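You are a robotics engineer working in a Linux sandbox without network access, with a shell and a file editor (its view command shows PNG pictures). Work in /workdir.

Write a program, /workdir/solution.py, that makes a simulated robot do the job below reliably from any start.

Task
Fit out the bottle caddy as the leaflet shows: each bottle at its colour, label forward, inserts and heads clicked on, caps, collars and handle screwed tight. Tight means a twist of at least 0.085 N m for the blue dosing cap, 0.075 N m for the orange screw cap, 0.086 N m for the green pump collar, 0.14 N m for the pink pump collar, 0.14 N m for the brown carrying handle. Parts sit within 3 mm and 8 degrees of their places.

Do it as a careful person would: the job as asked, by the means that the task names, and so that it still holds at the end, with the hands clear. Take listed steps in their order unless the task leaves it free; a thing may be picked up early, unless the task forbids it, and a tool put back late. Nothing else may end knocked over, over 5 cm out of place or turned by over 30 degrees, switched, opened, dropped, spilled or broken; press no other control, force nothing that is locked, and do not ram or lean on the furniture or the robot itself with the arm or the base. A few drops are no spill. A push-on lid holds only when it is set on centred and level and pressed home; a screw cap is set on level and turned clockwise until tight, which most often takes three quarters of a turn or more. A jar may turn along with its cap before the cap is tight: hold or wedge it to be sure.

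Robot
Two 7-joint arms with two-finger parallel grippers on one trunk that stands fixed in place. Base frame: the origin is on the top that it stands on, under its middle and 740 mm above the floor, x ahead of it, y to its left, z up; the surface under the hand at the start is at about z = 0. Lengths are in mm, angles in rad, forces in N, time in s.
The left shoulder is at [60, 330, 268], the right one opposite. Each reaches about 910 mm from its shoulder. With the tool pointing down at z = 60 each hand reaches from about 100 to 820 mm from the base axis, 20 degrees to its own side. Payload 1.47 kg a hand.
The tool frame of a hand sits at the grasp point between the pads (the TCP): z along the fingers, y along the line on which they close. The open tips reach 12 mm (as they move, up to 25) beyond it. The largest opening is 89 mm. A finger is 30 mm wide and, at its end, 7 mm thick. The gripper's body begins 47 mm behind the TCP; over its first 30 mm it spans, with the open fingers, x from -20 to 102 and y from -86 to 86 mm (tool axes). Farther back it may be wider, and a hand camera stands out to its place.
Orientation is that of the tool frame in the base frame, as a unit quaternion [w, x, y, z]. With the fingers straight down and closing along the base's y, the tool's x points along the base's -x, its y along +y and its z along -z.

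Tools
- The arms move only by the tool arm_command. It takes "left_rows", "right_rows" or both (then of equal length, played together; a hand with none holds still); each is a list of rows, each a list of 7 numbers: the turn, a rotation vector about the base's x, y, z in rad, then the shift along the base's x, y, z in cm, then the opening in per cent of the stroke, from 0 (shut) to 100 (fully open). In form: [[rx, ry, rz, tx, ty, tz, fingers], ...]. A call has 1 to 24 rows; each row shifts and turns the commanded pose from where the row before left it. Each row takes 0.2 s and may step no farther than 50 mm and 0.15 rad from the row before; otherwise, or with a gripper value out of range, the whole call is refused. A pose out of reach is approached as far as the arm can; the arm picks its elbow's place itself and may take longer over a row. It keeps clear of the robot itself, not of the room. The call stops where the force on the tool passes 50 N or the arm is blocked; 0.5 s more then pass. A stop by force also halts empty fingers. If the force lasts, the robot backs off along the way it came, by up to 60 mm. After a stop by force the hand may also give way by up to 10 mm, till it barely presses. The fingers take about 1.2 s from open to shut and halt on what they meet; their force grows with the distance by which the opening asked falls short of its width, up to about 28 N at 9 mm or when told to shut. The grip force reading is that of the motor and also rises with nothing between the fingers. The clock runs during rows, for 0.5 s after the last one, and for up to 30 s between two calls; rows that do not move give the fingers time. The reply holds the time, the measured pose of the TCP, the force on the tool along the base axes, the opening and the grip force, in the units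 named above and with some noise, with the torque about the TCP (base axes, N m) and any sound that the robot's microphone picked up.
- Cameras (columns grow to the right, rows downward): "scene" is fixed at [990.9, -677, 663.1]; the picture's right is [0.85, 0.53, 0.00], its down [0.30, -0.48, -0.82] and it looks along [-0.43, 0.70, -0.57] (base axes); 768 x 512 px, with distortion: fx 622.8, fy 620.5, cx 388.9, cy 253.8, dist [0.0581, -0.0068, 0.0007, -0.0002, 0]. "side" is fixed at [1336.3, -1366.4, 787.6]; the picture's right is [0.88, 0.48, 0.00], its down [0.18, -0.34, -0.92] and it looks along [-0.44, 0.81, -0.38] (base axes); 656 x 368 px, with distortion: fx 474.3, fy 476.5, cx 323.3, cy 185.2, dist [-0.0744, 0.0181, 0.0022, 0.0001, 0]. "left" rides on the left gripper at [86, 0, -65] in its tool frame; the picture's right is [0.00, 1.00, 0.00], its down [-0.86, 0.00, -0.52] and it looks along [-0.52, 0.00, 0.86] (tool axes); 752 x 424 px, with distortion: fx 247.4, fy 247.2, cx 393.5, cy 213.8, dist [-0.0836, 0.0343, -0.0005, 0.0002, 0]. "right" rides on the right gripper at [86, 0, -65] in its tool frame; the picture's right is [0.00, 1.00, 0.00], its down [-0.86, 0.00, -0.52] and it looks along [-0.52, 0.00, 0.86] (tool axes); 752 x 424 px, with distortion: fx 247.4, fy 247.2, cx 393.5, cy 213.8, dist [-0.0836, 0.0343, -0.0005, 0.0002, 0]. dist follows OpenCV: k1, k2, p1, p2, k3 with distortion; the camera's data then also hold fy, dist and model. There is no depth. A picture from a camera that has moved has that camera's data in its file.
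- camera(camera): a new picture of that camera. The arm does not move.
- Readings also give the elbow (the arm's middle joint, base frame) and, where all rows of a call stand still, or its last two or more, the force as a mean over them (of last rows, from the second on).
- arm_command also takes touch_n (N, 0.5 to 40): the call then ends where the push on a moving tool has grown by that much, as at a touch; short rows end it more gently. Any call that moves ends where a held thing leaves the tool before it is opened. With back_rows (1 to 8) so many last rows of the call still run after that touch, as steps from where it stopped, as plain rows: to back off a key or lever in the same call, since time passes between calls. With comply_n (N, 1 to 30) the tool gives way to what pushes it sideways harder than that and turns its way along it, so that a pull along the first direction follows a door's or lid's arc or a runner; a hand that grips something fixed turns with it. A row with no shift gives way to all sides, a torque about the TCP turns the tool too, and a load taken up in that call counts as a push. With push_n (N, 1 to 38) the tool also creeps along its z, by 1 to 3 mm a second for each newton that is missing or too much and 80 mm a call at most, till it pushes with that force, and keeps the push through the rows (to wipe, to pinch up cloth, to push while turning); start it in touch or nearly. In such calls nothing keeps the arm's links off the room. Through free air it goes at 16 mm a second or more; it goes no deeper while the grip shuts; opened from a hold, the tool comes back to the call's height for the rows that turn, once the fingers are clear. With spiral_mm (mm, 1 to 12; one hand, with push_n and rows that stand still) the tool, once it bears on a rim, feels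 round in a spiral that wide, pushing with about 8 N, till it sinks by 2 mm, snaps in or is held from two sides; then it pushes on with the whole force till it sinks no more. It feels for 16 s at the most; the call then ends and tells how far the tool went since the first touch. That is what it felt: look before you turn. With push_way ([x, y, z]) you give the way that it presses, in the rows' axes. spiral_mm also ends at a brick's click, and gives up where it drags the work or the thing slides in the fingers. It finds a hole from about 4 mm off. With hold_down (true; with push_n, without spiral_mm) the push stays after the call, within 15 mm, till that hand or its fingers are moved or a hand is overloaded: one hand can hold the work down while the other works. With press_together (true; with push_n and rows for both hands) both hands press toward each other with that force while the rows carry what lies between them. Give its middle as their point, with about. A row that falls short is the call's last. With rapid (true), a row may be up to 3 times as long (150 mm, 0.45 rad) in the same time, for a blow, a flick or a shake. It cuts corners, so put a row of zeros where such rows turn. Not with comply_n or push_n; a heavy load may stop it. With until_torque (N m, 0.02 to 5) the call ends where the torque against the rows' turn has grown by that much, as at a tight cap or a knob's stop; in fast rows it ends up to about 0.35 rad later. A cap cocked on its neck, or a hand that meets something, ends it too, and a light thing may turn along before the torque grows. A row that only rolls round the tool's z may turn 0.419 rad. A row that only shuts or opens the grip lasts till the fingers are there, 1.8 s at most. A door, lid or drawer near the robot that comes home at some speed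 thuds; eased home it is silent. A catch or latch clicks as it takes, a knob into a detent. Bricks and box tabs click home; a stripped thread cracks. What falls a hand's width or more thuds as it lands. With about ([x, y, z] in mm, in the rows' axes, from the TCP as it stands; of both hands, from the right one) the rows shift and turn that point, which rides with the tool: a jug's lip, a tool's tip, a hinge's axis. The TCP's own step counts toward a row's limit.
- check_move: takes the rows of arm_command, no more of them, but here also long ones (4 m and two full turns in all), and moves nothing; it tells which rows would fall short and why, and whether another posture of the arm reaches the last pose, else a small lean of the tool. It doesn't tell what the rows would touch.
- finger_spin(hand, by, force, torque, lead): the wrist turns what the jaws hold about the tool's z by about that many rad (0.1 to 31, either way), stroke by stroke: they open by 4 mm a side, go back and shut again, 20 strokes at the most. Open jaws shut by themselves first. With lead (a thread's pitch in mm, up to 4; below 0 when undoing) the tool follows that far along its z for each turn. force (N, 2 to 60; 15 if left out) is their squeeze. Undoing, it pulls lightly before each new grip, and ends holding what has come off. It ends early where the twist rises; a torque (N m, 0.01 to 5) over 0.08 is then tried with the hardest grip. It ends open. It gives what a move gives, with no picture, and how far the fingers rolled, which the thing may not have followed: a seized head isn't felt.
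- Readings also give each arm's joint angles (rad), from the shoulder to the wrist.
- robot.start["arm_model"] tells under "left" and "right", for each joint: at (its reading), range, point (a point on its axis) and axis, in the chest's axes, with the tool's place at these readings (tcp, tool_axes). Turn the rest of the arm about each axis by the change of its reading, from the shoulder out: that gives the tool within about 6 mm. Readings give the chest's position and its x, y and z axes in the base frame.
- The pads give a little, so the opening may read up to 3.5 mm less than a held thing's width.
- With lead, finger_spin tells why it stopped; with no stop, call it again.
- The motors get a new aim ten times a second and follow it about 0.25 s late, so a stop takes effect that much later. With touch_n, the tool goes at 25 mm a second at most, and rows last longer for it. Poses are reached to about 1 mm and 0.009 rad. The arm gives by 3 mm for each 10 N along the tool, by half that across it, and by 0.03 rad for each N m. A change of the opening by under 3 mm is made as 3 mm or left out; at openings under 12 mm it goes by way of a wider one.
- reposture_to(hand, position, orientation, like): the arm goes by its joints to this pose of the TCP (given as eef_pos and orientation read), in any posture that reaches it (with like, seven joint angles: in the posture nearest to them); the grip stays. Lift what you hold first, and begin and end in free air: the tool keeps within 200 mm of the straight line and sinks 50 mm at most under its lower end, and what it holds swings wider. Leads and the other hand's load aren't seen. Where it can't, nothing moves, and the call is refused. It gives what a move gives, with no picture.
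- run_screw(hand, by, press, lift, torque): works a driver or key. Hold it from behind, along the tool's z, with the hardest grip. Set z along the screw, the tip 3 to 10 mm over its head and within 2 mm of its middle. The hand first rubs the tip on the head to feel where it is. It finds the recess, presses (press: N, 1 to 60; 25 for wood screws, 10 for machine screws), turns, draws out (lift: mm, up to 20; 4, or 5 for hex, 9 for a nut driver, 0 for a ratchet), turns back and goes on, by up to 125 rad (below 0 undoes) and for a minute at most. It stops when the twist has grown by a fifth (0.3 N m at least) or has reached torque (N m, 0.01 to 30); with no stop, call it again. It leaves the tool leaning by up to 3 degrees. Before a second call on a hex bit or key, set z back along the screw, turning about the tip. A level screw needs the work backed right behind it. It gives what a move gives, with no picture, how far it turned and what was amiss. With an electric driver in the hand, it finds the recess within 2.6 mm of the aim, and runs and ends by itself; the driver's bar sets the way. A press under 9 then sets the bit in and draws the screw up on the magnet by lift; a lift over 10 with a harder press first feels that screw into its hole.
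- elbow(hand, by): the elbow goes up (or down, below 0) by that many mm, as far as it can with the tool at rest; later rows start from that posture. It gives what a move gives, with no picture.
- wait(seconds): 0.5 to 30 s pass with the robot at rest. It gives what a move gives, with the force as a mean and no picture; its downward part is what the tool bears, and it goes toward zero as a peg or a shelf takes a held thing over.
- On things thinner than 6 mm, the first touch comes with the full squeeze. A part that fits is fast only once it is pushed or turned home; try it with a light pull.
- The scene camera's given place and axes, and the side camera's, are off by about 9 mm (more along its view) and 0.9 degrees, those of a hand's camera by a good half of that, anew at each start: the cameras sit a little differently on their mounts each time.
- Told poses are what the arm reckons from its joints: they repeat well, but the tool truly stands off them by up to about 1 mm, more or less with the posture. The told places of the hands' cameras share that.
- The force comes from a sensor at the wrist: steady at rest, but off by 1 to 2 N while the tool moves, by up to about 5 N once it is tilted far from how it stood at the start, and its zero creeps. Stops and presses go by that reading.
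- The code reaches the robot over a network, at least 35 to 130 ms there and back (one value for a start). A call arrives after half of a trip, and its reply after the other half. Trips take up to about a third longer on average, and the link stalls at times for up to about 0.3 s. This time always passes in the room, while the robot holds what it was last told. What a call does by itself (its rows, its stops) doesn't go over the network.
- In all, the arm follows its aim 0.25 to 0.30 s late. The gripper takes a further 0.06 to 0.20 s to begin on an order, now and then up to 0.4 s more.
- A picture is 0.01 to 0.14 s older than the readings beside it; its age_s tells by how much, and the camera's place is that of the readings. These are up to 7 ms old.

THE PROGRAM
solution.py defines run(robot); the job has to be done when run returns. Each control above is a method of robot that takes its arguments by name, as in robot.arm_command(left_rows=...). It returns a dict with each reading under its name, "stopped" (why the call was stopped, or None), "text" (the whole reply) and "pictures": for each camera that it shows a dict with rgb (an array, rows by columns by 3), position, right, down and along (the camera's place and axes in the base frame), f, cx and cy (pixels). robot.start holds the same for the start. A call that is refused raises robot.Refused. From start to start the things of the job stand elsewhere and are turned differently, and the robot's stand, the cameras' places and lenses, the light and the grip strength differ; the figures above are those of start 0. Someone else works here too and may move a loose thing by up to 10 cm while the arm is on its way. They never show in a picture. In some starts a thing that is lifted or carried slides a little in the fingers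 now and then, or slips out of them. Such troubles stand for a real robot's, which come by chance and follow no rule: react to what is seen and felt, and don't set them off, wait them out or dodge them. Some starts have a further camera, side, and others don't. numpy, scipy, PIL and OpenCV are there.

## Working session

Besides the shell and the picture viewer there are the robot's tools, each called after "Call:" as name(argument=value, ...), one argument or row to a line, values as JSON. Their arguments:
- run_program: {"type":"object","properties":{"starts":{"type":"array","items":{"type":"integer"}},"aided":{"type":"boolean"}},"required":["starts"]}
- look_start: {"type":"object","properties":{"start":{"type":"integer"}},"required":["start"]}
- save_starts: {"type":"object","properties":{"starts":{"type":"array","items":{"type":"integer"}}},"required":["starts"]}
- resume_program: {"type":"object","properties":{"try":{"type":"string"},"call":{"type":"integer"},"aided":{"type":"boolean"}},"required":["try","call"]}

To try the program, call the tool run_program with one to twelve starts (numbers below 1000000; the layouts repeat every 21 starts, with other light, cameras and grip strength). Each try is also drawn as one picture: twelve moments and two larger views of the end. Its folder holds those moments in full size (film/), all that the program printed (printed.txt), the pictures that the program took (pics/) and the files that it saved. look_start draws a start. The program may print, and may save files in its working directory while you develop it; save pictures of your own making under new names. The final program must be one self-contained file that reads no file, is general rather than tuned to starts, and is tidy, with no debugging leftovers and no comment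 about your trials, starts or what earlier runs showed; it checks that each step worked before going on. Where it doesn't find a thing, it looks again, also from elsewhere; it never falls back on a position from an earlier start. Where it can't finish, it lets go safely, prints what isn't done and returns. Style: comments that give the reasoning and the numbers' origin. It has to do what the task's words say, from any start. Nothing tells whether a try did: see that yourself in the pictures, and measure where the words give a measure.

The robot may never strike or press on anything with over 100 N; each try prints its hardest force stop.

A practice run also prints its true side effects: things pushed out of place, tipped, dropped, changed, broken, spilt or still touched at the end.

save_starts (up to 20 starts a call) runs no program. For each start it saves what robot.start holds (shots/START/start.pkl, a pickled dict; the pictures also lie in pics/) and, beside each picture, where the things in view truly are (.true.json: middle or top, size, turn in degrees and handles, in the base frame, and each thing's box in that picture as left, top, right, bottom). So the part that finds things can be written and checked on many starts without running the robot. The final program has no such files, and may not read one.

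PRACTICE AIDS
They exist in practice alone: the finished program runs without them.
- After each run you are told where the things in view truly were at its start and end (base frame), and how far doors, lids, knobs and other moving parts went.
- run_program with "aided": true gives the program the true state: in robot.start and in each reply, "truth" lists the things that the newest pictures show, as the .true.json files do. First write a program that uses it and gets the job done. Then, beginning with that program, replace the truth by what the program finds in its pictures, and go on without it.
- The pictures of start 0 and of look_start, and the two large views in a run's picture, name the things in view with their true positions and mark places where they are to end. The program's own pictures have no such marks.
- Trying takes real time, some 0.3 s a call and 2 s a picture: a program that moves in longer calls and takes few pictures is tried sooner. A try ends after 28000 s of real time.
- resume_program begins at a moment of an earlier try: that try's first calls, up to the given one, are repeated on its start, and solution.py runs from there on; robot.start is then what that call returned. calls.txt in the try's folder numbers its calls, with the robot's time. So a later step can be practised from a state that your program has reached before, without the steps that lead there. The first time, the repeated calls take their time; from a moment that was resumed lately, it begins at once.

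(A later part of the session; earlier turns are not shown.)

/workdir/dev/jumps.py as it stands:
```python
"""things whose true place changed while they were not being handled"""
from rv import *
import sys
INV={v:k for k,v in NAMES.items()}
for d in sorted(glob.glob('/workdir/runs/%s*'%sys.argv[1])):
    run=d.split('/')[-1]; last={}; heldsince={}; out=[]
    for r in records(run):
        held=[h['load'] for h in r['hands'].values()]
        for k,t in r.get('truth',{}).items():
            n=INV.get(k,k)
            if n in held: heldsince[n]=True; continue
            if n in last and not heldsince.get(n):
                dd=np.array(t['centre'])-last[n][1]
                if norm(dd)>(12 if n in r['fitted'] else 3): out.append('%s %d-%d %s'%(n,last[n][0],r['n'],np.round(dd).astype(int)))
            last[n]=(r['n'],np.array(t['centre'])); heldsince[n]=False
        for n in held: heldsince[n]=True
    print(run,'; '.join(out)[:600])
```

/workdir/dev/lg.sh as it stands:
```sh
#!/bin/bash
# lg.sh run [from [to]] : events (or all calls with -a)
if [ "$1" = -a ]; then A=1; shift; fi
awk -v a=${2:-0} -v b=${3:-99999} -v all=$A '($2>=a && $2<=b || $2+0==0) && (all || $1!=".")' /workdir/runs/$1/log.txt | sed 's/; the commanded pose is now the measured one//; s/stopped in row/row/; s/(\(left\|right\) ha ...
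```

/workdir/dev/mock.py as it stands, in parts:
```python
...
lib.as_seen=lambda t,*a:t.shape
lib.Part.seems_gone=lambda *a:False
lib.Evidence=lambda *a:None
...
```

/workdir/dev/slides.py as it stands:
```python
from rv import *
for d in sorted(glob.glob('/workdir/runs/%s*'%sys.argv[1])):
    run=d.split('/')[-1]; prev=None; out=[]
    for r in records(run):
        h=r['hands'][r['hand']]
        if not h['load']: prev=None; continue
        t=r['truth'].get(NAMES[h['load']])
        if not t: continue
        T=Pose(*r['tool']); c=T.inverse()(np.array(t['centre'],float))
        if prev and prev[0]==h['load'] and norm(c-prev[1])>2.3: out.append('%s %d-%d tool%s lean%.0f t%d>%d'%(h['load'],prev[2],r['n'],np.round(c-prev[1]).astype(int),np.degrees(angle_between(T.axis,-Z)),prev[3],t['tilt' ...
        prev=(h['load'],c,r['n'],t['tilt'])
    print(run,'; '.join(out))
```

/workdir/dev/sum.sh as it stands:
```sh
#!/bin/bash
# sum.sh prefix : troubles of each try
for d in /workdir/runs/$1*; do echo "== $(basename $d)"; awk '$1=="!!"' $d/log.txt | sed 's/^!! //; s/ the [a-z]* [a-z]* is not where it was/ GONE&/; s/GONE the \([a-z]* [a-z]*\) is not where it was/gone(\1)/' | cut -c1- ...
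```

Call:
run_program(
  starts=[63,69,71,72,73,74,77,78,80,81],
  aided=true,
)

```text
start 63: the program ran to its end; ended at 1909 s after 1298 calls; force stops 0; side effects: none; picture: runs/035_start63/film.png
truly, at the start (base frame, mm): wooden bottle caddy middle [394.0, 64.0, 33.0], turned -107.0 degrees; blue bottle middle [405.0, -387.0, 22.0], turned -154.0 degrees; green bottle middle [501.0, -172.0, 58.0], turned -108.0 degrees; orange bottle middle [432.0, -241.0, 58.0], turned -4.0 degrees; pink bottle middle [364.0, -144.0, 58.0], turned -5.0 degrees; thin spray pump middle [399.0, 274.0, 71.0], turned 90.0 degrees; thick foam pump middle [558.0, 369.0, 20.0], turned 0.0 degrees; pale blue pour spout middle [657.0, -285.0, 15.0], turned 119.0 degrees; blue dosing cap middle [562.0, -275.0, 24.0], turned 7.0 degrees; pale orange dropper plug middle [529.0, 18.0, 17.0], turned -119.0 degrees; orange screw cap middle [538.0, -69.0, 22.0], turned -130.0 degrees; green pump collar middle [611.0, 193.0, 17.0], turned 92.0 degrees; green spray head middle [634.0, 336.0, 17.0], turned -105.0 degrees; pink pump collar middle [504.0, 273.0, 17.0], turned 90.0 degrees; pink foam head middle [476.0, 373.0, 17.0], turned -59.0 degrees; brown carrying handle middle [643.0, 102.0, 17.0], turned 53.0 degrees
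truly, at the end (base frame, mm): wooden bottle caddy middle [395.0, 63.0, 33.0], turned -107.0 degrees; blue bottle middle [429.0, 178.0, 66.0], turned -106.0 degrees; green bottle middle [410.0, 111.0, 66.0], turned -106.0 degrees; orange bottle middle [380.0, 16.0, 66.0], turned -106.0 degrees; pink bottle middle [361.0, -51.0, 66.0], turned -106.0 degrees; thin spray pump middle [411.0, 111.0, 84.0], turned 66.0 degrees; thick foam pump middle [360.0, -51.0, 83.0], turned 131.0 degrees; pale blue pour spout middle [429.0, 178.0, 119.0], turned -104.0 degrees; blue dosing cap middle [429.0, 178.0, 119.0], turned 69.0 degrees; pale orange dropper plug middle [380.0, 16.0, 117.0], turned -138.0 degrees; orange screw cap middle [380.0, 16.0, 117.0], turned -113.0 degrees; green pump collar middle [410.0, 111.0, 112.0], turned 117.0 degrees; green spray head middle [409.0, 112.0, 139.0], turned -106.0 degrees; pink pump collar middle [361.0, -51.0, 112.0], turned 46.0 degrees; pink foam head middle [354.0, -49.0, 140.0], turned -106.0 degrees; brown carrying handle middle [395.0, 63.0, 122.0], turned -140.0 degrees
('The caddy is fitted out.',) cpu 163 322MB

start 69: the program ran to its end; ended at 1681 s after 1157 calls; force stops 0; side effects: none; picture: runs/035_start69/film.png
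truly, at the start (base frame, mm): wooden bottle caddy middle [425.0, -70.0, 33.0], turned 90.0 degrees; blue bottle middle [385.0, -314.0, 58.0], turned -47.0 degrees; green bottle middle [500.0, -285.0, 58.0], turned 90.0 degrees; orange bottle middle [472.0, -416.0, 58.0], turned -111.0 degrees; pink bottle middle [342.0, -233.0, 58.0], turned 175.0 degrees; thin spray pump middle [400.0, 145.0, 71.0], turned 90.0 degrees; thick foam pump middle [604.0, 230.0, 20.0], turned 3.0 degrees; pale blue pour spout middle [507.0, -232.0, 19.0], turned 91.0 degrees; blue dosing cap middle [567.0, -457.0, 24.0], turned -69.0 degrees; pale orange dropper plug middle [524.0, -62.0, 17.0], turned 51.0 degrees; orange screw cap middle [590.0, -212.0, 22.0], turned 90.0 degrees; green pump collar middle [602.0, 65.0, 17.0], turned -14.0 degrees; green spray head middle [559.0, 227.0, 17.0], turned -40.0 degrees; pink pump collar middle [476.0, 165.0, 17.0], turned 118.0 degrees; pink foam head middle [483.0, 225.0, 17.0], turned -5.0 degrees; brown carrying handle middle [636.0, 14.0, 18.0], turned 67.0 degrees
truly, at the end (base frame, mm): wooden bottle caddy middle [427.0, -69.0, 33.0], turned 89.0 degrees; blue bottle middle [425.0, -189.0, 66.0], turned 91.0 degrees; green bottle middle [426.0, -119.0, 66.0], turned 90.0 degrees; orange bottle middle [428.0, -19.0, 66.0], turned 90.0 degrees; pink bottle middle [428.0, 51.0, 66.0], turned 90.0 degrees; thin spray pump middle [426.0, -119.0, 84.0], turned 47.0 degrees; thick foam pump middle [428.0, 51.0, 83.0], turned -43.0 degrees; pale blue pour spout middle [425.0, -189.0, 119.0], turned 93.0 degrees; blue dosing cap middle [425.0, -189.0, 119.0], turned -26.0 degrees; pale orange dropper plug middle [428.0, -19.0, 117.0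], turned 41.0 degrees; orange screw cap middle [428.0, -19.0, 117.0], turned 130.0 degrees; green pump collar middle [426.0, -119.0, 112.0], turned 15.0 degrees; green spray head middle [427.0, -119.0, 141.0], turned 90.0 degrees; pink pump collar middle [428.0, 51.0, 112.0], turned 30.0 degrees; pink foam head middle [434.0, 51.0, 139.0], turned 91.0 degrees; brown carrying handle middle [427.0, -69.0, 122.0], turned -142.0 degrees
('The caddy is fitted out.',) cpu 153 307MB

start 71: the program ran to its end; ended at 1728 s after 1186 calls; force stops 0; side effects: none; picture: runs/035_start71/film.png
truly, at the start (base frame, mm): wooden bottle caddy middle [382.0, 44.0, 33.0], turned -98.0 degrees; blue bottle middle [332.0, -314.0, 58.0], turned 137.0 degrees; green bottle middle [523.0, -152.0, 58.0], turned -91.0 degrees; orange bottle middle [500.0, -221.0, 58.0], turned -156.0 degrees; pink bottle middle [377.0, -195.0, 58.0], turned 143.0 degrees; thin spray pump middle [400.0, 245.0, 71.0], turned 90.0 degrees; thick foam pump middle [621.0, 362.0, 20.0], turned -165.0 degrees; pale blue pour spout middle [622.0, -311.0, 19.0], turned 84.0 degrees; blue dosing cap middle [562.0, -355.0, 24.0], turned -43.0 degrees; pale orange dropper plug middle [498.0, -102.0, 17.0], turned 112.0 degrees; orange screw cap middle [590.0, -112.0, 22.0], turned 90.0 degrees; green pump collar middle [543.0, 168.0, 17.0], turned -142.0 degrees; green spray head middle [562.0, 319.0, 17.0], turned -179.0 degrees; pink pump collar middle [482.0, 247.0, 17.0], turned -151.0 degrees; pink foam head middle [463.0, 343.0, 17.0], turned -157.0 degrees; brown carrying handle middle [623.0, 88.0, 18.0], turned 103.0 degrees
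truly, at the end (base frame, mm): wooden bottle caddy middle [381.0, 45.0, 33.0], turned -98.0 degrees; blue bottle middle [398.0, 163.0, 66.0], turned -97.0 degrees; green bottle middle [389.0, 94.0, 66.0], turned -96.0 degrees; orange bottle middle [374.0, -5.0, 66.0], turned -98.0 degrees; pink bottle middle [364.0, -74.0, 66.0], turned -98.0 degrees; thin spray pump middle [389.0, 94.0, 83.0], turned 59.0 degrees; thick foam pump middle [364.0, -74.0, 83.0], turned -71.0 degrees; pale blue pour spout middle [398.0, 163.0, 119.0], turned 132.0 degrees; blue dosing cap middle [398.0, 163.0, 119.0], turned 14.0 degrees; pale orange dropper plug middle [374.0, -5.0, 117.0], turned 137.0 degrees; orange screw cap middle [374.0, -5.0, 117.0], turned 124.0 degrees; green pump collar middle [389.0, 94.0, 112.0], turned -109.0 degrees; green spray head middle [388.0, 94.0, 140.0], turned -96.0 degrees; pink pump collar middle [364.0, -74.0, 112.0], turned 167.0 degrees; pink foam head middle [358.0, -73.0, 140.0], turned -100.0 degrees; brown carrying handle middle [381.0, 45.0, 122.0], turned -167.0 degrees
('The caddy is fitted out.',) cpu 146 339MB

start 72: the program ran to its end; ended at 1772 s after 1227 calls; force stops 0; side effects: none; picture: runs/035_start72/film.png
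truly, at the start (base frame, mm): wooden bottle caddy middle [431.0, -47.0, 33.0], turned 122.0 degrees; blue bottle middle [348.0, -434.0, 58.0], turned 20.0 degrees; green bottle middle [476.0, -286.0, 58.0], turned 90.0 degrees; orange bottle middle [491.0, -432.0, 58.0], turned 76.0 degrees; pink bottle middle [366.0, -248.0, 58.0], turned 88.0 degrees; thin spray pump middle [400.0, 145.0, 71.0], turned 90.0 degrees; thick foam pump middle [590.0, 351.0, 13.0], turned 141.0 degrees; pale blue pour spout middle [625.0, -415.0, 19.0], turned 55.0 degrees; blue dosing cap middle [561.0, -371.0, 24.0], turned -116.0 degrees; pale orange dropper plug middle [587.0, -106.0, 17.0], turned 113.0 degrees; orange screw cap middle [590.0, -212.0, 22.0], turned 90.0 degrees; green pump collar middle [646.0, 120.0, 17.0], turned -28.0 degrees; green spray head middle [639.0, 194.0, 17.0], turned 1.0 degrees; pink pump collar middle [484.0, 158.0, 17.0], turned -139.0 degrees; pink foam head middle [546.0, 270.0, 17.0], turned 81.0 degrees; brown carrying handle middle [576.0, -11.0, 22.0], turned -136.0 degrees
truly, at the end (base frame, mm): wooden bottle caddy middle [431.0, -46.0, 33.0], turned 121.0 degrees; blue bottle middle [493.0, -148.0, 66.0], turned 122.0 degrees; green bottle middle [458.0, -88.0, 66.0], turned 122.0 degrees; orange bottle middle [405.0, -3.0, 66.0], turned 122.0 degrees; pink bottle middle [369.0, 57.0, 66.0], turned 122.0 degrees; thin spray pump middle [457.0, -89.0, 83.0], turned 25.0 degrees; thick foam pump middle [369.0, 57.0, 83.0], turned -65.0 degrees; pale blue pour spout middle [493.0, -148.0, 119.0], turned 75.0 degrees; blue dosing cap middle [493.0, -148.0, 119.0], turned -88.0 degrees; pale orange dropper plug middle [405.0, -3.0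, 117.0], turned 134.0 degrees; orange screw cap middle [405.0, -3.0, 117.0], turned 121.0 degrees; green pump collar middle [458.0, -88.0, 112.0], turned -115.0 degrees; green spray head middle [459.0, -88.0, 139.0], turned 120.0 degrees; pink pump collar middle [369.0, 57.0, 112.0], turned -170.0 degrees; pink foam head middle [374.0, 60.0, 140.0], turned 121.0 degrees; brown carrying handle middle [431.0, -46.0, 122.0], turned 82.0 degrees
('The caddy is fitted out.',) cpu 149 336MB

start 73: the program ran to its end; ended at 2056 s after 1316 calls; force stops 0; side effects: none; picture: runs/035_start73/film.png
truly, at the start (base frame, mm): wooden bottle caddy middle [423.0, -71.0, 33.0], turned 91.0 degrees; blue bottle middle [252.0, -343.0, 22.0], turned -93.0 degrees; green bottle middle [470.0, -289.0, 58.0], turned 151.0 degrees; orange bottle middle [518.0, -375.0, 58.0], turned 74.0 degrees; pink bottle middle [368.0, -273.0, 58.0], turned -22.0 degrees; thin spray pump middle [395.0, 143.0, 71.0], turned 91.0 degrees; thick foam pump middle [460.0, 398.0, 13.0], turned -126.0 degrees; pale blue pour spout middle [656.0, -73.0, 15.0], turned 110.0 degrees; blue dosing cap middle [602.0, -311.0, 24.0], turned -155.0 degrees; pale orange dropper plug middle [536.0, -201.0, 17.0], turned 145.0 degrees; orange screw cap middle [568.0, -101.0, 22.0], turned -170.0 degrees; green pump collar middle [559.0, 151.0, 17.0], turned 85.0 degrees; green spray head middle [640.0, 281.0, 17.0], turned 76.0 degrees; pink pump collar middle [534.0, 84.0, 17.0], turned 159.0 degrees; pink foam head middle [476.0, 255.0, 17.0], turned -136.0 degrees; brown carrying handle middle [602.0, 5.0, 20.0], turned 55.0 degrees
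truly, at the end (base frame, mm): wooden bottle caddy middle [423.0, -71.0, 33.0], turned 91.0 degrees; blue bottle middle [424.0, -191.0, 66.0], turned 92.0 degrees; green bottle middle [423.0, -121.0, 66.0], turned 92.0 degrees; orange bottle middle [423.0, -21.0, 66.0], turned 92.0 degrees; pink bottle middle [421.0, 49.0, 66.0], turned 92.0 degrees; thin spray pump middle [423.0, -121.0, 84.0], turned 83.0 degrees; thick foam pump middle [421.0, 48.0, 83.0], turned -27.0 degrees; pale blue pour spout middle [424.0, -191.0, 119.0], turned -146.0 degrees; blue dosing cap middle [424.0, -191.0, 119.0], turned -128.0 degrees; pale orange dropper plug middle [423.0, -21.0, 117.0], turned 174.0 degrees; orange screw cap middle [423.0, -21.0, 117.0], turned -132.0 degrees; green pump collar middle [423.0, -121.0, 112.0], turned 28.0 degrees; green spray head middle [424.0, -121.0, 139.0], turned 93.0 degrees; pink pump collar middle [421.0, 49.0, 112.0], turned 136.0 degrees; pink foam head middle [427.0, 48.0, 140.0], turned 90.0 degrees; brown carrying handle middle [423.0, -71.0, 122.0], turned 141.0 degrees
('The caddy is fitted out.',) cpu 166 300MB

start 74: the program ran to its end; ended at 1757 s after 1190 calls; force stops 0; side effects: none; picture: runs/035_start74/film.png
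truly, at the start (base frame, mm): wooden bottle caddy middle [425.0, -70.0, 33.0], turned 90.0 degrees; blue bottle middle [385.0, -378.0, 58.0], turned -159.0 degrees; green bottle middle [509.0, -243.0, 58.0], turned 160.0 degrees; orange bottle middle [474.0, -391.0, 58.0], turned 78.0 degrees; pink bottle middle [424.0, -264.0, 58.0], turned -86.0 degrees; thin spray pump middle [400.0, 145.0, 71.0], turned 90.0 degrees; thick foam pump middle [449.0, 314.0, 20.0], turned -17.0 degrees; pale blue pour spout middle [629.0, -404.0, 19.0], turned 179.0 degrees; blue dosing cap middle [561.0, -395.0, 24.0], turned 71.0 degrees; pale orange dropper plug middle [505.0, -15.0, 17.0], turned 84.0 degrees; orange screw cap middle [542.0, -149.0, 22.0], turned 7.0 degrees; green pump collar middle [589.0, 76.0, 17.0], turned -34.0 degrees; green spray head middle [613.0, 241.0, 17.0], turned 150.0 degrees; pink pump collar middle [468.0, 174.0, 17.0], turned 9.0 degrees; pink foam head middle [523.0, 272.0, 17.0], turned 62.0 degrees; brown carrying handle middle [575.0, 25.0, 84.0], turned 90.0 degrees
truly, at the end (base frame, mm): wooden bottle caddy middle [425.0, -69.0, 33.0], turned 90.0 degrees; blue bottle middle [424.0, -189.0, 66.0], turned 91.0 degrees; green bottle middle [424.0, -120.0, 66.0], turned 90.0 degrees; orange bottle middle [425.0, -20.0, 66.0], turned 91.0 degrees; pink bottle middle [425.0, 50.0, 66.0], turned 90.0 degrees; thin spray pump middle [424.0, -120.0, 84.0], turned 101.0 degrees; thick foam pump middle [425.0, 50.0, 83.0], turned -36.0 degrees; pale blue pour spout middle [424.0, -189.0, 119.0], turned -165.0 degrees; blue dosing cap middle [424.0, -189.0, 119.0], turned 96.0 degrees; pale orange dropper plug middle [425.0, -20.0,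 117.0], turned 128.0 degrees; orange screw cap middle [425.0, -20.0, 117.0], turned 41.0 degrees; green pump collar middle [424.0, -120.0, 112.0], turned -106.0 degrees; green spray head middle [425.0, -120.0, 140.0], turned 91.0 degrees; pink pump collar middle [425.0, 50.0, 112.0], turned -39.0 degrees; pink foam head middle [431.0, 50.0, 140.0], turned 90.0 degrees; brown carrying handle middle [425.0, -69.0, 122.0], turned 73.0 degrees
('The caddy is fitted out.',) cpu 149 309MB

start 77: the program ran to its end; ended at 2004 s after 1353 calls; force stops 0; side effects: none; picture: runs/035_start77/film.png
truly, at the start (base frame, mm): wooden bottle caddy middle [425.0, -70.0, 33.0], turned 90.0 degrees; blue bottle middle [340.0, -408.0, 58.0], turned -81.0 degrees; green bottle middle [510.0, -266.0, 58.0], turned 148.0 degrees; orange bottle middle [476.0, -370.0, 58.0], turned -42.0 degrees; pink bottle middle [400.0, -285.0, 58.0], turned 90.0 degrees; thin spray pump middle [400.0, 145.0, 71.0], turned 90.0 degrees; thick foam pump middle [498.0, 244.0, 20.0], turned 6.0 degrees; pale blue pour spout middle [659.0, -195.0, 15.0], turned -100.0 degrees; blue dosing cap middle [590.0, -357.0, 24.0], turned 90.0 degrees; pale orange dropper plug middle [535.0, -152.0, 17.0], turned -114.0 degrees; orange screw cap middle [590.0, -212.0, 22.0], turned 90.0 degrees; green pump collar middle [658.0, 159.0, 14.0], turned -69.0 degrees; green spray head middle [611.0, 235.0, 17.0], turned 178.0 degrees; pink pump collar middle [479.0, 131.0, 17.0], turned 51.0 degrees; pink foam head middle [505.0, 323.0, 17.0], turned 5.0 degrees; brown carrying handle middle [529.0, 2.0, 22.0], turned 126.0 degrees
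truly, at the end (base frame, mm): wooden bottle caddy middle [425.0, -70.0, 33.0], turned 90.0 degrees; blue bottle middle [425.0, -190.0, 66.0], turned 91.0 degrees; green bottle middle [425.0, -119.0, 66.0], turned 91.0 degrees; orange bottle middle [425.0, -20.0, 66.0], turned 91.0 degrees; pink bottle middle [426.0, 51.0, 66.0], turned 91.0 degrees; thin spray pump middle [424.0, -120.0, 83.0], turned 65.0 degrees; thick foam pump middle [426.0, 51.0, 83.0], turned 125.0 degrees; pale blue pour spout middle [425.0, -190.0, 119.0], turned -12.0 degrees; blue dosing cap middle [425.0, -190.0, 119.0], turned 109.0 degrees; pale orange dropper plug middle [425.0, -20.0, 117.0], turned -84.0 degrees; orange screw cap middle [425.0, -20.0, 117.0], turned 122.0 degrees; green pump collar middle [425.0, -119.0, 112.0], turned -14.0 degrees; green spray head middle [426.0, -119.0, 140.0], turned 94.0 degrees; pink pump collar middle [426.0, 51.0, 112.0], turned -14.0 degrees; pink foam head middle [432.0, 51.0, 140.0], turned 92.0 degrees; brown carrying handle middle [425.0, -70.0, 122.0], turned -44.0 degrees
('The caddy is fitted out.',) cpu 184 338MB

start 78: the program ran to its end; ended at 1942 s after 1351 calls; force stops 0; side effects: none; picture: runs/035_start78/film.png
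truly, at the start (base frame, mm): wooden bottle caddy middle [438.0, 13.0, 33.0], turned 79.0 degrees; blue bottle middle [331.0, -417.0, 22.0], turned -25.0 degrees; green bottle middle [500.0, -185.0, 58.0], turned 90.0 degrees; orange bottle middle [458.0, -340.0, 58.0], turned -1.0 degrees; pink bottle middle [400.0, -185.0, 58.0], turned 90.0 degrees; thin spray pump middle [400.0, 245.0, 71.0], turned 90.0 degrees; thick foam pump middle [430.0, 316.0, 26.0], turned -46.0 degrees; pale blue pour spout middle [658.0, -1.0, 15.0], turned 110.0 degrees; blue dosing cap middle [609.0, -313.0, 24.0], turned -19.0 degrees; pale orange dropper plug middle [564.0, 72.0, 17.0], turned 90.0 degrees; orange screw cap middle [551.0, -112.0, 22.0], turned 12.0 degrees; green pump collar middle [637.0, 250.0, 17.0], turned 167.0 degrees; green spray head middle [537.0, 341.0, 17.0], turned 85.0 degrees; pink pump collar middle [511.0, 262.0, 17.0], turned -110.0 degrees; pink foam head middle [485.0, 327.0, 17.0], turned 8.0 degrees; brown carrying handle middle [639.0, 93.0, 19.0], turned 5.0 degrees
truly, at the end (base frame, mm): wooden bottle caddy middle [440.0, 14.0, 33.0], turned 79.0 degrees; blue bottle middle [417.0, -104.0, 66.0], turned 80.0 degrees; green bottle middle [431.0, -36.0, 66.0], turned 80.0 degrees; orange bottle middle [449.0, 63.0, 66.0], turned 81.0 degrees; pink bottle middle [463.0, 131.0, 66.0], turned 81.0 degrees; thin spray pump middle [430.0, -36.0, 84.0], turned 54.0 degrees; thick foam pump middle [463.0, 131.0, 83.0], turned 92.0 degrees; pale blue pour spout middle [417.0, -104.0, 119.0], turned -135.0 degrees; blue dosing cap middle [417.0, -104.0, 119.0], turned 18.0 degrees; pale orange dropper plug middle [449.0, 63.0, 117.0], turned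 83.0 degrees; orange screw cap middle [449.0, 63.0, 117.0], turned 44.0 degrees; green pump collar middle [431.0, -36.0, 112.0], turned 175.0 degrees; green spray head middle [432.0, -36.0, 139.0], turned 80.0 degrees; pink pump collar middle [463.0, 131.0, 112.0], turned -125.0 degrees; pink foam head middle [469.0, 130.0, 139.0], turned 82.0 degrees; brown carrying handle middle [440.0, 14.0, 122.0], turned -155.0 degrees
('The caddy is fitted out.',) cpu 170 309MB

start 80: the program ran to its end; ended at 2008 s after 1396 calls; force stops 0; side effects: none; picture: runs/035_start80/film.png
truly, at the start (base frame, mm): wooden bottle caddy middle [425.0, 30.0, 33.0], turned 90.0 degrees; blue bottle middle [415.0, -415.0, 22.0], turned -26.0 degrees; green bottle middle [509.0, -160.0, 58.0], turned 4.0 degrees; orange bottle middle [479.0, -271.0, 58.0], turned 148.0 degrees; pink bottle middle [412.0, -167.0, 58.0], turned 0.0 degrees; thin spray pump middle [400.0, 245.0, 71.0], turned 90.0 degrees; thick foam pump middle [633.0, 374.0, 21.0], turned -106.0 degrees; pale blue pour spout middle [661.0, -291.0, 14.0], turned 152.0 degrees; blue dosing cap middle [554.0, -264.0, 24.0], turned -152.0 degrees; pale orange dropper plug middle [500.0, -24.0, 17.0], turned -134.0 degrees; orange screw cap middle [579.0, -23.0, 22.0], turned 137.0 degrees; green pump collar middle [623.0, 237.0, 17.0], turned 150.0 degrees; green spray head middle [595.0, 446.0, 7.0], turned 177.0 degrees; pink pump collar middle [538.0, 263.0, 17.0], turned -60.0 degrees; pink foam head middle [487.0, 352.0, 17.0], turned -62.0 degrees; brown carrying handle middle [631.0, 116.0, 18.0], turned -34.0 degrees
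truly, at the end (base frame, mm): wooden bottle caddy middle [425.0, 30.0, 33.0], turned 90.0 degrees; blue bottle middle [425.0, -90.0, 66.0], turned 91.0 degrees; green bottle middle [425.0, -20.0, 66.0], turned 91.0 degrees; orange bottle middle [425.0, 80.0, 66.0], turned 91.0 degrees; pink bottle middle [426.0, 150.0, 66.0], turned 90.0 degrees; thin spray pump middle [425.0, -20.0, 83.0], turned 47.0 degrees; thick foam pump middle [426.0, 150.0, 83.0], turned -74.0 degrees; pale blue pour spout middle [425.0, -90.0, 119.0], turned -99.0 degrees; blue dosing cap middle [425.0, -90.0, 119.0], turned -118.0 degrees; pale orange dropper plug middle [425.0, 80.0, 117.0], turned -57.0 degrees; orange screw cap middle [425.0, 80.0, 117.0], turned 163.0 degrees; green pump collar middle [425.0, -20.0, 112.0], turned 138.0 degrees; green spray head middle [426.0, -20.0, 140.0], turned 91.0 degrees; pink pump collar middle [426.0, 150.0, 112.0], turned -96.0 degrees; pink foam head middle [432.0, 150.0, 139.0], turned 90.0 degrees; brown carrying handle middle [425.0, 30.0, 122.0], turned 84.0 degrees
('The caddy is fitted out.',) cpu 210 387MB

start 81: the program ran to its end; ended at 1876 s after 1287 calls; force stops 0; side effects: none; picture: runs/035_start81/film.png
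truly, at the start (base frame, mm): wooden bottle caddy middle [389.0, 7.0, 33.0], turned 81.0 degrees; blue bottle middle [462.0, -336.0, 58.0], turned -15.0 degrees; green bottle middle [519.0, -139.0, 58.0], turned 41.0 degrees; orange bottle middle [478.0, -254.0, 58.0], turned 113.0 degrees; pink bottle middle [352.0, -200.0, 58.0], turned -172.0 degrees; thin spray pump middle [400.0, 245.0, 71.0], turned 90.0 degrees; thick foam pump middle [563.0, 429.0, 21.0], turned 34.0 degrees; pale blue pour spout middle [658.0, -173.0, 15.0], turned 86.0 degrees; blue dosing cap middle [607.0, -275.0, 24.0], turned 141.0 degrees; pale orange dropper plug middle [507.0, 84.0, 17.0], turned 26.0 degrees; orange screw cap middle [536.0, -43.0, 22.0], turned -34.0 degrees; green pump collar middle [601.0, 212.0, 17.0], turned -108.0 degrees; green spray head middle [638.0, 301.0, 17.0], turned 85.0 degrees; pink pump collar middle [511.0, 152.0, 17.0], turned -168.0 degrees; pink foam head middle [511.0, 325.0, 17.0], turned 90.0 degrees; brown carrying handle middle [631.0, 128.0, 18.0], turned -127.0 degrees
truly, at the end (base frame, mm): wooden bottle caddy middle [390.0, 7.0, 33.0], turned 81.0 degrees; blue bottle middle [372.0, -112.0, 66.0], turned 82.0 degrees; green bottle middle [383.0, -43.0, 66.0], turned 79.0 degrees; orange bottle middle [398.0, 56.0, 66.0], turned 81.0 degrees; pink bottle middle [408.0, 125.0, 66.0], turned 81.0 degrees; thin spray pump middle [382.0, -43.0, 84.0], turned 35.0 degrees; thick foam pump middle [408.0, 125.0, 83.0], turned -49.0 degrees; pale blue pour spout middle [372.0, -112.0, 119.0], turned -172.0 degrees; blue dosing cap middle [372.0, -112.0, 119.0], turned -174.0 degrees; pale orange dropper plug middle [398.0, 56.0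, 117.0], turned 20.0 degrees; orange screw cap middle [398.0, 56.0, 117.0], turned -15.0 degrees; green pump collar middle [383.0, -43.0, 112.0], turned -162.0 degrees; green spray head middle [384.0, -43.0, 140.0], turned 85.0 degrees; pink pump collar middle [408.0, 125.0, 112.0], turned 179.0 degrees; pink foam head middle [414.0, 125.0, 140.0], turned 81.0 degrees; brown carrying handle middle [390.0, 7.0, 122.0], turned 49.0 degrees
('The caddy is fitted out.',) cpu 167 331MB
```

```bash
cd /workdir; sed -i 's/^lib.Part.seems_gone=lambda \*a:False/lib.Part.colour_share=lambda *a:1/' dev/mock.py; bash dev/sum.sh 035 | cut -c1-200; python dev/jumps.py 035 | cut -c1-250; cd dev; python slides.py 035; cd ..; a=$(grep '^## .*green head' runs/035_start69/log.txt | cut -d' ' -f2); W=150 bash dev/lg.sh -a 035_start69 $((a+28)) $((a+100)) | grep -v camera | head -90
```

```text
== 035_start63
1012 1446s green head: gone(green head)
1297 1909s The caddy is fitted out.
== 035_start69
393 529s orange insert: gone(orange insert)
1157 1681s The caddy is fitted out.
== 035_start71
1186 1728s The caddy is fitted out.
== 035_start72
1227 1772s The caddy is fitted out.
== 035_start73
1315 2055s The caddy is fitted out.
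== 035_start74
834 1165s green collar: gone(green collar)
1190 1757s The caddy is fitted out.
== 035_start77
466 640s blue insert: gone(orange cap)
1353 2004s The caddy is fitted out.
== 035_start78
1347 1942s The caddy is fitted out.
== 035_start80
1213 1653s brown handle: the brown handle has slipped
1396 2008s The caddy is fitted out.
== 035_start81
1007 1401s green head: the green head is not home
1286 1876s The caddy is fitted out.
035_start63 green head 1003-1006 [-71  68   0]; green head 1099-1120 [ 0  1 -5]
035_start69 orange insert 385-388 [ 4 99  0]
035_start71 
035_start72 
035_start73 
035_start74 green collar 826-829 [-10 -58   0]
035_start77 orange cap 426-429 [ 7 72  0]
035_start78 blue bottle 279-284 [1 4 0]
035_start80 
035_start81 
035_start63 pink pump 756-761 tool[3 0 0] lean34 t83>2; brown handle 1156-1161 tool[ 2  0 -2] lean55 t82>2
035_start69 
035_start71 pink pump 663-667 tool[ 2  1 -1] lean56 t83>1
035_start72 pink bottle 287-291 tool[0 0 5] lean0 t0>0; brown handle 1052-1056 tool[1 1 3] lean0 t87>89
035_start73 
035_start74 green bottle 152-156 tool[0 1 4] lean0 t0>0; pink bottle 277-282 tool[0 2 6] lean0 t0>0
035_start77 blue bottle 140-144 tool[2 0 4] lean0 t0>0; pink bottle 326-330 tool[0 0 7] lean0 t0>0; brown handle 1213-1217 tool[2 1 1] lean33 t87>1
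035_start78 green collar 988-991 tool[-1  0 -2] lean0 t0>0; pink head 1069-1073 tool[0 1 6] lean0 t0>1
035_start80 green head 1020-1024 tool[ 2 -1  0] lean15 t91>95; green head 1105-1109 tool[-2  1  1] lean41 t90>25
035_start81 
< 939 1302s refit green head 0.58 nv3 [560.6 227.8 6.7] t0.0 y-130.0 err[0.7 -0.4 -1.6] t0/0 y-40/-40
. 940 1304s l arm 1 [559.6 227.6 35.0] F [0.6 0.8 0.5] Tz0.000 o15.9 j1 0.61 j7 0.33 
. 941 1304s l arm 1 [559.6 227.6 35.0] F [0.6 0.8 0.6] Tz0.010 o15.9 j1 0.61 j7 0.33 
< 942 1304s follow_load left 0.19>0.18 d[0.2 -0.1 -0.6] r[0.1 2.8 0.0] err[0.7 0.5 -1.6] t0/0 y-40/-40
> 942 1304s place left
. 943 1306s l arm 2 [559.4 227.7 56.9] F [0.5 0.5 1.2] Tz0.000 o15.9 j1 0.62 j7 0.36 
. 944 1311s l arm 24 [514.8 -90.4 137.8] F [0.4 1.0 0.7] Tz0.010 o15.9 j1 0.55 j7 -2.05 
. 945 1313s l arm 6 [488.3 -155.3 157.6] F [0.4 0.8 0.4] Tz0.010 o15.9 j1 0.59 j7 -2.68 
. 946 1314s l arm 1 [487.8 -155.5 158.0] F [0.6 0.8 0.4] Tz0.010 o15.9 j1 0.59 j7 -2.68 
. 948 1315s l arm 3 [427.0 -120.0 187.1] F [0.7 0.7 0.6] Tz0.010 o15.9 j1 0.52 j7 -2.65 
. 949 1316s l arm 1 [426.9 -120.1 186.9] F [0.6 0.8 0.5] Tz0.000 o15.9 j1 0.52 j7 -2.65 
< 950 1316s follow_load left 0.59>0.45 d[-0.3 0.2 -1.6] r[-0.2 0.7 -0.2] err[0.5 0.1 -1.5] t0/0 y90/90
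< 950 1316s refit_caddy True [427.3 -69.3 8.0] t0.0 y-0.3 err[1.4 0.7 -0.0] t0/0 y90/90
< 950 1316s refit_bottle green bottle 0.66 [427.4 -119.7 14.0] t0.0 y-0.1 err[1.6 0.3 -2.0] t0/0 y90/91
. 951 1317s l arm 1 [427.0 -120.1 186.9] F [0.6 0.7 0.6] Tz0.000 o15.9 j1 0.52 j7 -2.65 
. 952 1318s l arm 1 {'touch_n': 6} [427.0 -120.0 175.1] F [0.5 0.8 0.8] Tz0.010 o15.9 j1 0.52 j7 -2.65 
. 953 1319s l arm 1 [427.0 -120.2 172.9] F [0.5 1.0 0.7] Tz0.000 o15.9 j1 0.52 j7 -2.65 
. 954 1320s l arm 1 [427.0 -120.2 173.1] F [0.6 1.0 0.7] Tz0.000 o15.9 j1 0.52 j7 -2.65 
< 955 1320s follow_load left 0.56>0.56 d[-0.0 0.2 -0.1] r[-0.3 -0.0 -0.2] err[0.7 -0.1 -1.6] t0/0 y89/89
< 955 1320s refit_caddy True [427.2 -69.3 8.0] t0.0 y-0.3 err[1.3 0.7 -0.0] t0/0 y90/90
< 955 1320s refit_bottle green bottle 0.63 [427.5 -119.8 14.0] t0.0 y-0.3 err[1.6 0.2 -2.0] t0/0 y90/91
. 956 1322s l arm 5 [427.0 -120.2 169.1] F [0.6 0.6 0.6] Tz0.000 o15.9 j1 0.52 j7 -2.65 
. 957 1324s l arm 5 [427.1 -120.3 168.9] F [0.7 0.8 0.4] Tz0.000 o15.9 j1 0.52 j7 -2.65 
. 958 1325s l arm 5 [427.9 -119.5 168.7] F [0.4 1.0 0.8] Tz0.000 o15.9 j1 0.52 j7 -2.65 
. 959 1327s l arm 5 [426.3 -120.2 169.0] F [0.5 0.9 0.8] Tz0.000 o15.9 j1 0.52 j7 -2.64 
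. 960 1329s l arm 21 {'touch_n': 2} [427.1 -120.0 164.9] F [0.6 0.8 0.6] Tz0.000 o15.9 j1 0.52 j7 -2.64 row 10 : TOUCH; the commanded pose now lies on
> 960 1329s press left
. 961 1330s l arm 1 [426.7 -120.0 165.0] F [1.0 0.4 2.8] Tz0.000 o15.9 j1 0.52 j7 -2.64 
. 962 1331s l arm 1 [427.2 -119.9 164.4] F [0.5 -0.1 4.9] Tz0.000 o15.9 j1 0.52 j7 -2.64 
. 963 1332s l arm 1 [427.2 -119.9 164.0] F [0.7 1.2 6.7] Tz0.000 o15.9 j1 0.52 j7 -2.64 
. 964 1333s l arm 1 [426.9 -119.7 163.8] F [1.4 -0.6 7.4] Tz0.000 o15.9 j1 0.52 j7 -2.64 
. 965 1334s l arm 1 [426.9 -120.0 163.7] F [-0.1 2.2 9.7] Tz0.000 o15.9 j1 0.52 j7 -2.64 
. 966 1334s l arm 1 [426.8 -119.9 163.5] F [0.0 1.3 12.0] Tz-0.010 o15.9 j1 0.52 j7 -2.64 
. 967 1335s l arm 1 [426.2 -120.2 162.6] F [-0.5 1.4 12.5] Tz0.000 o15.9 j1 0.52 j7 -2.64 
. 968 1336s l arm 1 [426.2 -120.1 162.5] F [-0.5 0.6 13.3] Tz0.000 o15.9 j1 0.52 j7 -2.64 
. 969 1337s l arm 1 [426.1 -120.1 162.1] F [0.2 0.3 15.4] Tz-0.010 o15.9 j1 0.52 j7 -2.64 
. 970 1338s l arm 1 [426.3 -119.9 161.7] F [-0.4 -0.2 16.6] Tz0.000 o15.9 j1 0.52 j7 -2.64 
. 971 1338s l arm 1 [426.3 -119.9 161.5] F [-1.0 0.4 18.3] Tz0.010 o15.9 j1 0.52 j7 -2.64 
. 972 1339s l arm 1 [426.5 -120.1 161.2] F [-1.5 1.3 20.2] Tz0.010 o15.9 j1 0.52 j7 -2.64 
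. 973 1342s l arm 14 [426.8 -119.5 158.1] F [0.3 -0.7 15.6] Tz-0.010 o15.9 j1 0.51 j7 -2.64 heard: snap
. 974 1344s l arm 4 [426.0 -119.7 158.5] F [0.5 0.3 1.9] Tz0.010 o15.9 j1 0.51 j7 -2.64 
. 975 1345s l arm 1 [426.0 -119.7 158.5] F [0.3 0.5 1.4] Tz0.010 o15.9 j1 0.51 j7 -2.64 
. 976 1346s l arm 1 [426.1 -119.7 158.5] F [0.4 0.5 1.2] Tz0.010 o15.9 j1 0.51 j7 -2.64 
. 977 1347s l arm 1 [426.1 -119.7 158.4] F [0.5 0.5 0.7] Tz0.000 o25.9 j1 0.51 j7 -2.64 
. 978 1348s l arm 3 [425.7 -119.0 183.6] F [0.8 0.7 0.9] Tz0.000 o25.9 j1 0.50 j7 -2.65 
. 979 1349s l arm 1 [426.1 -119.1 192.7] F [0.5 0.4 0.6] Tz0.000 o25.9 j1 0.50 j7 -2.66 
. 980 1354s l arm 24 [479.9 -119.4 189.2] F [0.1 0.6 0.6] Tz0.000 o25.9 j1 0.87 j7 0.39 
. 981 1355s l arm 3 [486.6 -120.3 147.2] F [0.6 1.2 0.4] Tz0.000 o25.9 j1 0.91 j7 0.76 
. 982 1356s l arm 1 [486.8 -120.1 147.5] F [0.6 1.1 0.6] Tz0.000 o25.9 j1 0.91 j7 0.75 
. 984 1358s l arm 4 [426.3 -119.0 191.9] F [0.7 1.4 0.6] Tz0.010 o25.9 j1 0.98 j7 0.86 
. 985 1358s l arm 1 [426.7 -119.3 192.0] F [0.7 1.0 0.7] Tz0.010 o25.9 j1 0.98 j7 0.85 
. 987 1360s l arm 4 [356.7 -120.0 147.4] F [0.4 0.9 0.7] Tz0.000 o25.9 j1 1.05 j7 0.96 
. 988 1361s l arm 1 [357.1 -119.1 147.2] F [0.5 0.6 0.7] Tz0.010 o25.9 j1 1.05 j7 0.96 
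< 989 1361s refit_caddy True [426.9 -69.5 8.0] t0.0 y-0.2 err[1.0 0.5 -0.0] t0/0 y90/90
< 989 1361s refit_bottle green bottle 0.65 [426.6 -119.4 14.0] t0.0 y-0.5 err[0.7 0.6 -2.0] t0/0 y89/91
< 989 1361s refit green head 0.72 nv3 [427.1 -120.0 131.2] t2.3 y-0.3 err[1.3 0.1 -1.1] t2/1 y90/89
< 989 1361s look_over left green head 0.3 1.2 lean 2.3 turn -0.1 err[1.3 0.1 -1.1] t2/1 y90/89
## 989 1361s brown handle cpu 145
> 989 1361s examine brown handle
. 990 1366s l arm 18 [635.1 14.8 75.5] F [0.4 0.3 1.3] Tz-0.010 o25.9 j1 0.78 j7 2.21 
. 991 1367s l arm 1 [634.6 14.9 75.1] F [0.3 0.5 0.8] Tz-0.010 o25.9 j1 0.78 j7 2.21 
. 993 1370s l arm 12 [635.4 14.9 73.5] F [0.2 0.4 0.7] Tz0.000 o25.9 j1 0.58 j7 0.75 
. 994 1371s l arm 1 [635.3 14.7 73.6] F [0.2 0.4 0.6] Tz0.010 o25.9 j1 0.58 j7 0.75 
. 996 1374s l arm 12 [635.6 15.1 74.9] F [0.6 1.3 0.4] Tz0.000 o25.9 j1 0.39 j7 -0.73 
. 997 1375s l arm 1 [635.4 14.9 75.3] F [0.5 0.7 0.5] Tz0.000 o25.9 j1 0.39 j7 -0.73 
. 999 1376s l arm 1 [634.4 15.4 95.1] F [0.4 0.7 0.4] Tz0.000 o25.9 j1 0.38 j7 -0.73 
. 1000 1378s l rep 0 [634.8 14.3 93.4] F [1.0 0.8 0.7] Tz0.000 o25.9 j1 0.56 j7 -2.44 
. 1001 1379s l arm 1 [636.4 15.2 75.0] F [0.7 1.2 1.1] Tz-0.010 o25.9 j1 0.56 j7 -2.44 
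. 1002 1380s l arm 1 [635.8 15.6 74.2] F [0.1 0.7 0.2] Tz0.000 o25.9 j1 0.56 j7 -2.44 
< 1003 1380s search brown handle board 0.74 [710.2 33.9 7.4] t82.9 y171.9 err[0.4 0.3 -1.2] t83/83 y-75/67
> 1003 1380s free_up brown handle
> 1003 1380s shift brown handle
< 1003 1380s best_plan brown handle left lean 42>41 width 16 open 48 cpu 148
> 1003 1380s pick brown handle
. 1004 1388s l arm 23 [637.1 15.1 205.0] F [0.8 0.9 0.3] Tz0.000 o48.1 j1 0.86 j7 0.56 
. 1005 1389s l arm 1 [637.0 14.6 205.0] F [0.4 1.0 0.7] Tz0.000 o48.1 j1 0.86 j7 0.56 
. 1007 1391s l arm 6 [569.8 -3.7 83.8] F [0.3 1.0 0.8] Tz0.000 o48.1 j1 1.07 j7 0.55 
. 1008 1391s l arm 1 [569.8 -3.8 84.1] F [0.2 1.0 0.6] Tz0.000 o48.1 j1 1.07 j7 0.55 
. 1010 1393s l arm 6 [595.4 3.4 85.1] F [-1.7 1.4 -1.0] Tz-0.170 o48.1 j1 1.61 j7 0.94 
. 1011 1394s l arm 1 [595.3 3.4 84.9] F [-1.6 1.5 -0.9] Tz-0.170 o48.1 j1 1.61 j7 0.94 
```

```bash
cd /workdir; W=170 bash dev/lg.sh 035_start80 1160 1300 | head -50; W=150 bash dev/lg.sh -a 035_start80 1206 1222 | grep -v camera| grep '^\.' ; W=170 bash dev/lg.sh 035_start81 975 1100 | grep -v refit_ | head -30
```

```text
< 1182 1610s refit_caddy True [423.9 30.4 8.0] t0.0 y0.1 err[-1.0 0.4 0.0] t0/0 y90/90
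< 1182 1610s refit_bottle green bottle 0.67 [423.9 -19.6 14.1] t0.0 y0.4 err[-1.0 0.4 -1.8] t0/0 y90/91
< 1182 1610s refit green head 0.69 nv3 [424.6 -20.2 130.4] t2.8 y3.7 err[-0.4 -0.1 -0.9] t3/1 y94/91
< 1182 1610s look_over left green head 0.7 0.4 lean 2.8 turn 3.6 err[-0.4 -0.1 -0.9] t3/1 y94/91
## 1182 1610s brown handle cpu 168
> 1182 1610s examine brown handle
< 1194 1629s search brown handle board 0.76 [581.4 58.4 19.2] t91.1 y142.2 err[-1.1 0.9 -0.3] t91/91 y140/-34
> 1194 1629s free_up brown handle
> 1194 1629s shift brown handle
< 1194 1629s best_plan brown handle left lean 35>56 width 16 open 48 cpu 170
> 1194 1629s pick brown handle
< 1204 1645s refit brown handle 0.77 nv2 [580.5 58.0 18.7] t91.1 y142.3 err[-1.8 0.4 -0.8] t91/91 y140/-34
< 1209 1649s refit brown handle 0.70 nv3 [580.6 58.1 18.7] t91.0 y142.0 err[-1.7 0.4 -0.6] t91/91 y140/-34
< 1212 1652s follow_load left 0.63>0.72 d[-0.4 -0.4 -0.4] r[0.0 -0.1 -0.1] err[-0.7 -0.6 -0.7] t91/91 y140/-32
> 1212 1652s set_down left
!! 1213 1653s brown handle: the brown handle has slipped
> 1213 1653s recover brown handle
> 1216 1657s review
< 1228 1672s refit_caddy True [424.4 29.7 8.0] t0.0 y-0.1 err[-0.5 -0.3 0.0] t0/0 y90/90
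< 1228 1672s search brown handle board 0.69 [578.6 54.3 19.7] t91.2 y-43.0 err[-1.2 0.2 0.1] t91/91 y140/-34
> 1228 1672s examine brown handle
< 1240 1716s search brown handle board 0.80 [578.6 54.3 19.1] t91.1 y-42.9 err[-1.1 0.2 -0.4] t91/91 y140/-34
> 1240 1716s free_up brown handle
> 1240 1716s shift brown handle
< 1240 1716s best_plan brown handle left lean 35>56 width 16 open 48 cpu 205
> 1240 1716s pick brown handle
< 1249 1727s refit brown handle 0.79 nv2 [577.8 53.8 18.7] t90.9 y-42.7 err[-1.8 -0.5 -0.6] t91/91 y140/-34
< 1254 1732s refit brown handle 0.69 nv3 [577.8 53.8 18.7] t90.8 y-42.7 err[-1.7 -0.5 -0.4] t91/91 y140/-34
< 1257 1734s follow_load left 0.59>0.66 d[-0.7 -0.1 0.1] r[0.1 -0.3 -0.1] err[-0.2 0.3 -0.3] t91/91 y140/-35
> 1257 1734s set_down left
< 1263 1742s follow_load left 0.74>0.74 d[-0.1 -0.0 -0.1] r[-0.0 -0.2 -0.0] err[0.0 -0.1 1.1] t0/0 y6/128
> 1269 1751s examine brown handle
< 1284 1771s search brown handle board 0.76 [567.7 291.1 7.7] t0.1 y-0.4 err[-1.2 0.1 -0.3] t0/0 y90/128
< 1284 1771s best_plan brown handle left lean 0>0 width 34 open 48 cpu 207
> 1284 1771s pick brown handle
< 1293 1782s refit brown handle 0.71 nv2 [567.6 291.5 7.5] t0.1 y-0.4 err[-1.3 0.4 -0.5] t0/0 y90/128
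< 1298 1786s refit brown handle 0.70 nv3 [567.7 291.2 7.4] t0.0 y-0.4 err[-1.3 0.3 -0.6] t0/0 y90/128
. 1206 1647s l arm 1 {'touch_n': 6} [638.5 130.0 59.9] F [1.6 0.5 0.3] Tz-0.070 o47.9 j1 0.33 j7 0.69 
. 1207 1648s l arm 2 {'touch_n': 6} [630.1 118.3 39.6] F [1.6 0.1 0.6] Tz-0.090 o47.9 j1 0.35 j7 0.68 
. 1208 1649s l arm 1 [630.1 118.3 39.6] F [1.5 0.5 0.3] Tz-0.070 o47.9 j1 0.35 j7 0.68 
. 1210 1651s l arm 1 [630.1 118.3 39.6] F [1.4 0.5 0.6] Tz-0.090 o15.5 j1 0.35 j7 0.68 
. 1211 1652s l arm 1 [630.1 118.3 39.6] F [1.7 0.4 0.4] Tz-0.090 o15.5 j1 0.35 j7 0.68 
. 1213 1653s l arm 2 [630.2 118.5 68.4] F [1.6 0.4 0.4] Tz-0.080 o0.0 j1 0.35 j7 0.70 row 2 : the held thing left the tool
. 1214 1654s l arm 1 [630.2 118.4 68.5] F [1.3 0.3 0.4] Tz-0.070 o0.0 j1 0.35 j7 0.70 
. 1215 1656s l arm 1 [630.2 118.4 68.5] F [1.2 0.4 0.4] Tz-0.060 o43.2 j1 0.35 j7 0.70 
. 1216 1657s l arm 3 [638.9 130.6 88.4] F [1.3 0.1 0.4] Tz-0.080 o43.2 j1 0.32 j7 0.72 
. 1217 1659s l arm 10 [583.3 154.2 229.9] F [0.1 0.1 0.2] Tz0.020 o43.2 j1 0.99 j7 2.16 
. 1218 1660s l arm 1 [583.3 154.2 229.4] F [0.3 0.2 0.0] Tz0.010 o43.2 j1 0.99 j7 2.16 
. 1220 1663s l arm 12 [636.9 135.0 229.2] F [0.3 0.2 0.4] Tz0.010 o43.2 j1 0.66 j7 0.62 
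. 1221 1664s l arm 1 [636.9 135.0 229.6] F [0.3 0.3 0.0] Tz0.020 o43.2 j1 0.66 j7 0.62 
< 977 1369s follow_load left 0.75>0.81 d[0.1 -0.1 -0.0] r[-0.1 0.6 -2.3] err[-0.7 -0.1 -1.1] t0/0 y81/86
> 980 1376s press left
< 1007 1401s refit green head 0.79 nv3 [381.5 -42.1 130.8] t1.4 y-4.3 err[-0.2 -0.1 -0.6] t1/0 y86/86
< 1007 1401s look_over left green head 0.8 0.8 lean 1.4 turn 4.3 err[-0.2 -0.1 -0.6] t1/0 y86/86
!! 1007 1401s green head: the green head is not home
> 1007 1401s recover green head
> 1007 1401s review
> 1019 1419s examine green head
< 1031 1434s search green head board 0.74 [381.0 -42.0 130.0] t0.8 y-2.0 err[-0.6 -0.1 -1.4] t1/0 y88/86
< 1031 1434s best_plan green head right lean 1>0 width 16 open 30 cpu 150
> 1032 1442s pick green head
< 1041 1450s refit green head 0.74 nv2 [382.1 -42.3 129.7] t0.0 y-6.3 err[0.6 -0.5 -1.7] t0/0 y84/86
< 1046 1454s refit green head 0.73 nv3 [382.1 -42.2 129.8] t0.0 y-7.1 err[0.6 -0.4 -1.6] t0/0 y83/86
< 1049 1457s follow_load right 0.43>0.47 d[0.0 0.1 -0.2] r[-0.2 2.5 0.1] err[0.8 0.4 -1.6] t0/0 y84/86
< 1063 1469s refit green head 0.72 nv3 [382.9 -42.5 130.2] t1.5 y-6.0 err[1.2 0.3 -1.2] t2/0 y84/83
< 1063 1469s look_over right green head 0.8 0.2 lean 1.5 turn 2.6 err[1.2 0.3 -1.2] t2/0 y84/83
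## 1063 1469s brown handle cpu 152
> 1063 1469s examine brown handle
< 1075 1487s search brown handle board 0.63 [575.6 180.3 18.0] t91.0 y-137.1 err[0.1 0.4 -1.4] t91/91 y47/-127
> 1075 1487s free_up brown handle
> 1075 1487s shift brown handle
< 1075 1487s best_plan brown handle None
> 1075 1487s shift brown handle
< 1075 1487s best_plan brown handle left lean 0>0 width 16 open 48 cpu 158
> 1077 1500s pick brown handle
< 1086 1510s refit brown handle 0.79 nv2 [574.7 180.9 18.5] t91.6 y-138.7 err[-0.9 0.9 -1.6] t92/91 y47/-127
< 1091 1514s refit brown handle 0.79 nv3 [574.7 180.9 18.4] t91.5 y-138.5 err[-0.9 0.9 -1.6] t92/91 y47/-127
< 1094 1516s follow_load left 0.70>0.73 d[0.0 -0.1 0.4] r[0.2 -0.3 -0.0] err[-1.1 0.6 -1.6] t92/91 y47/-127
> 1094 1516s set_down left
< 1098 1520s follow_load left 0.78>0.78 d[-0.1 -0.0 -0.2] r[0.0 0.2 -0.0] err[-0.8 0.2 -1.8] t91/90 y30/-147
```

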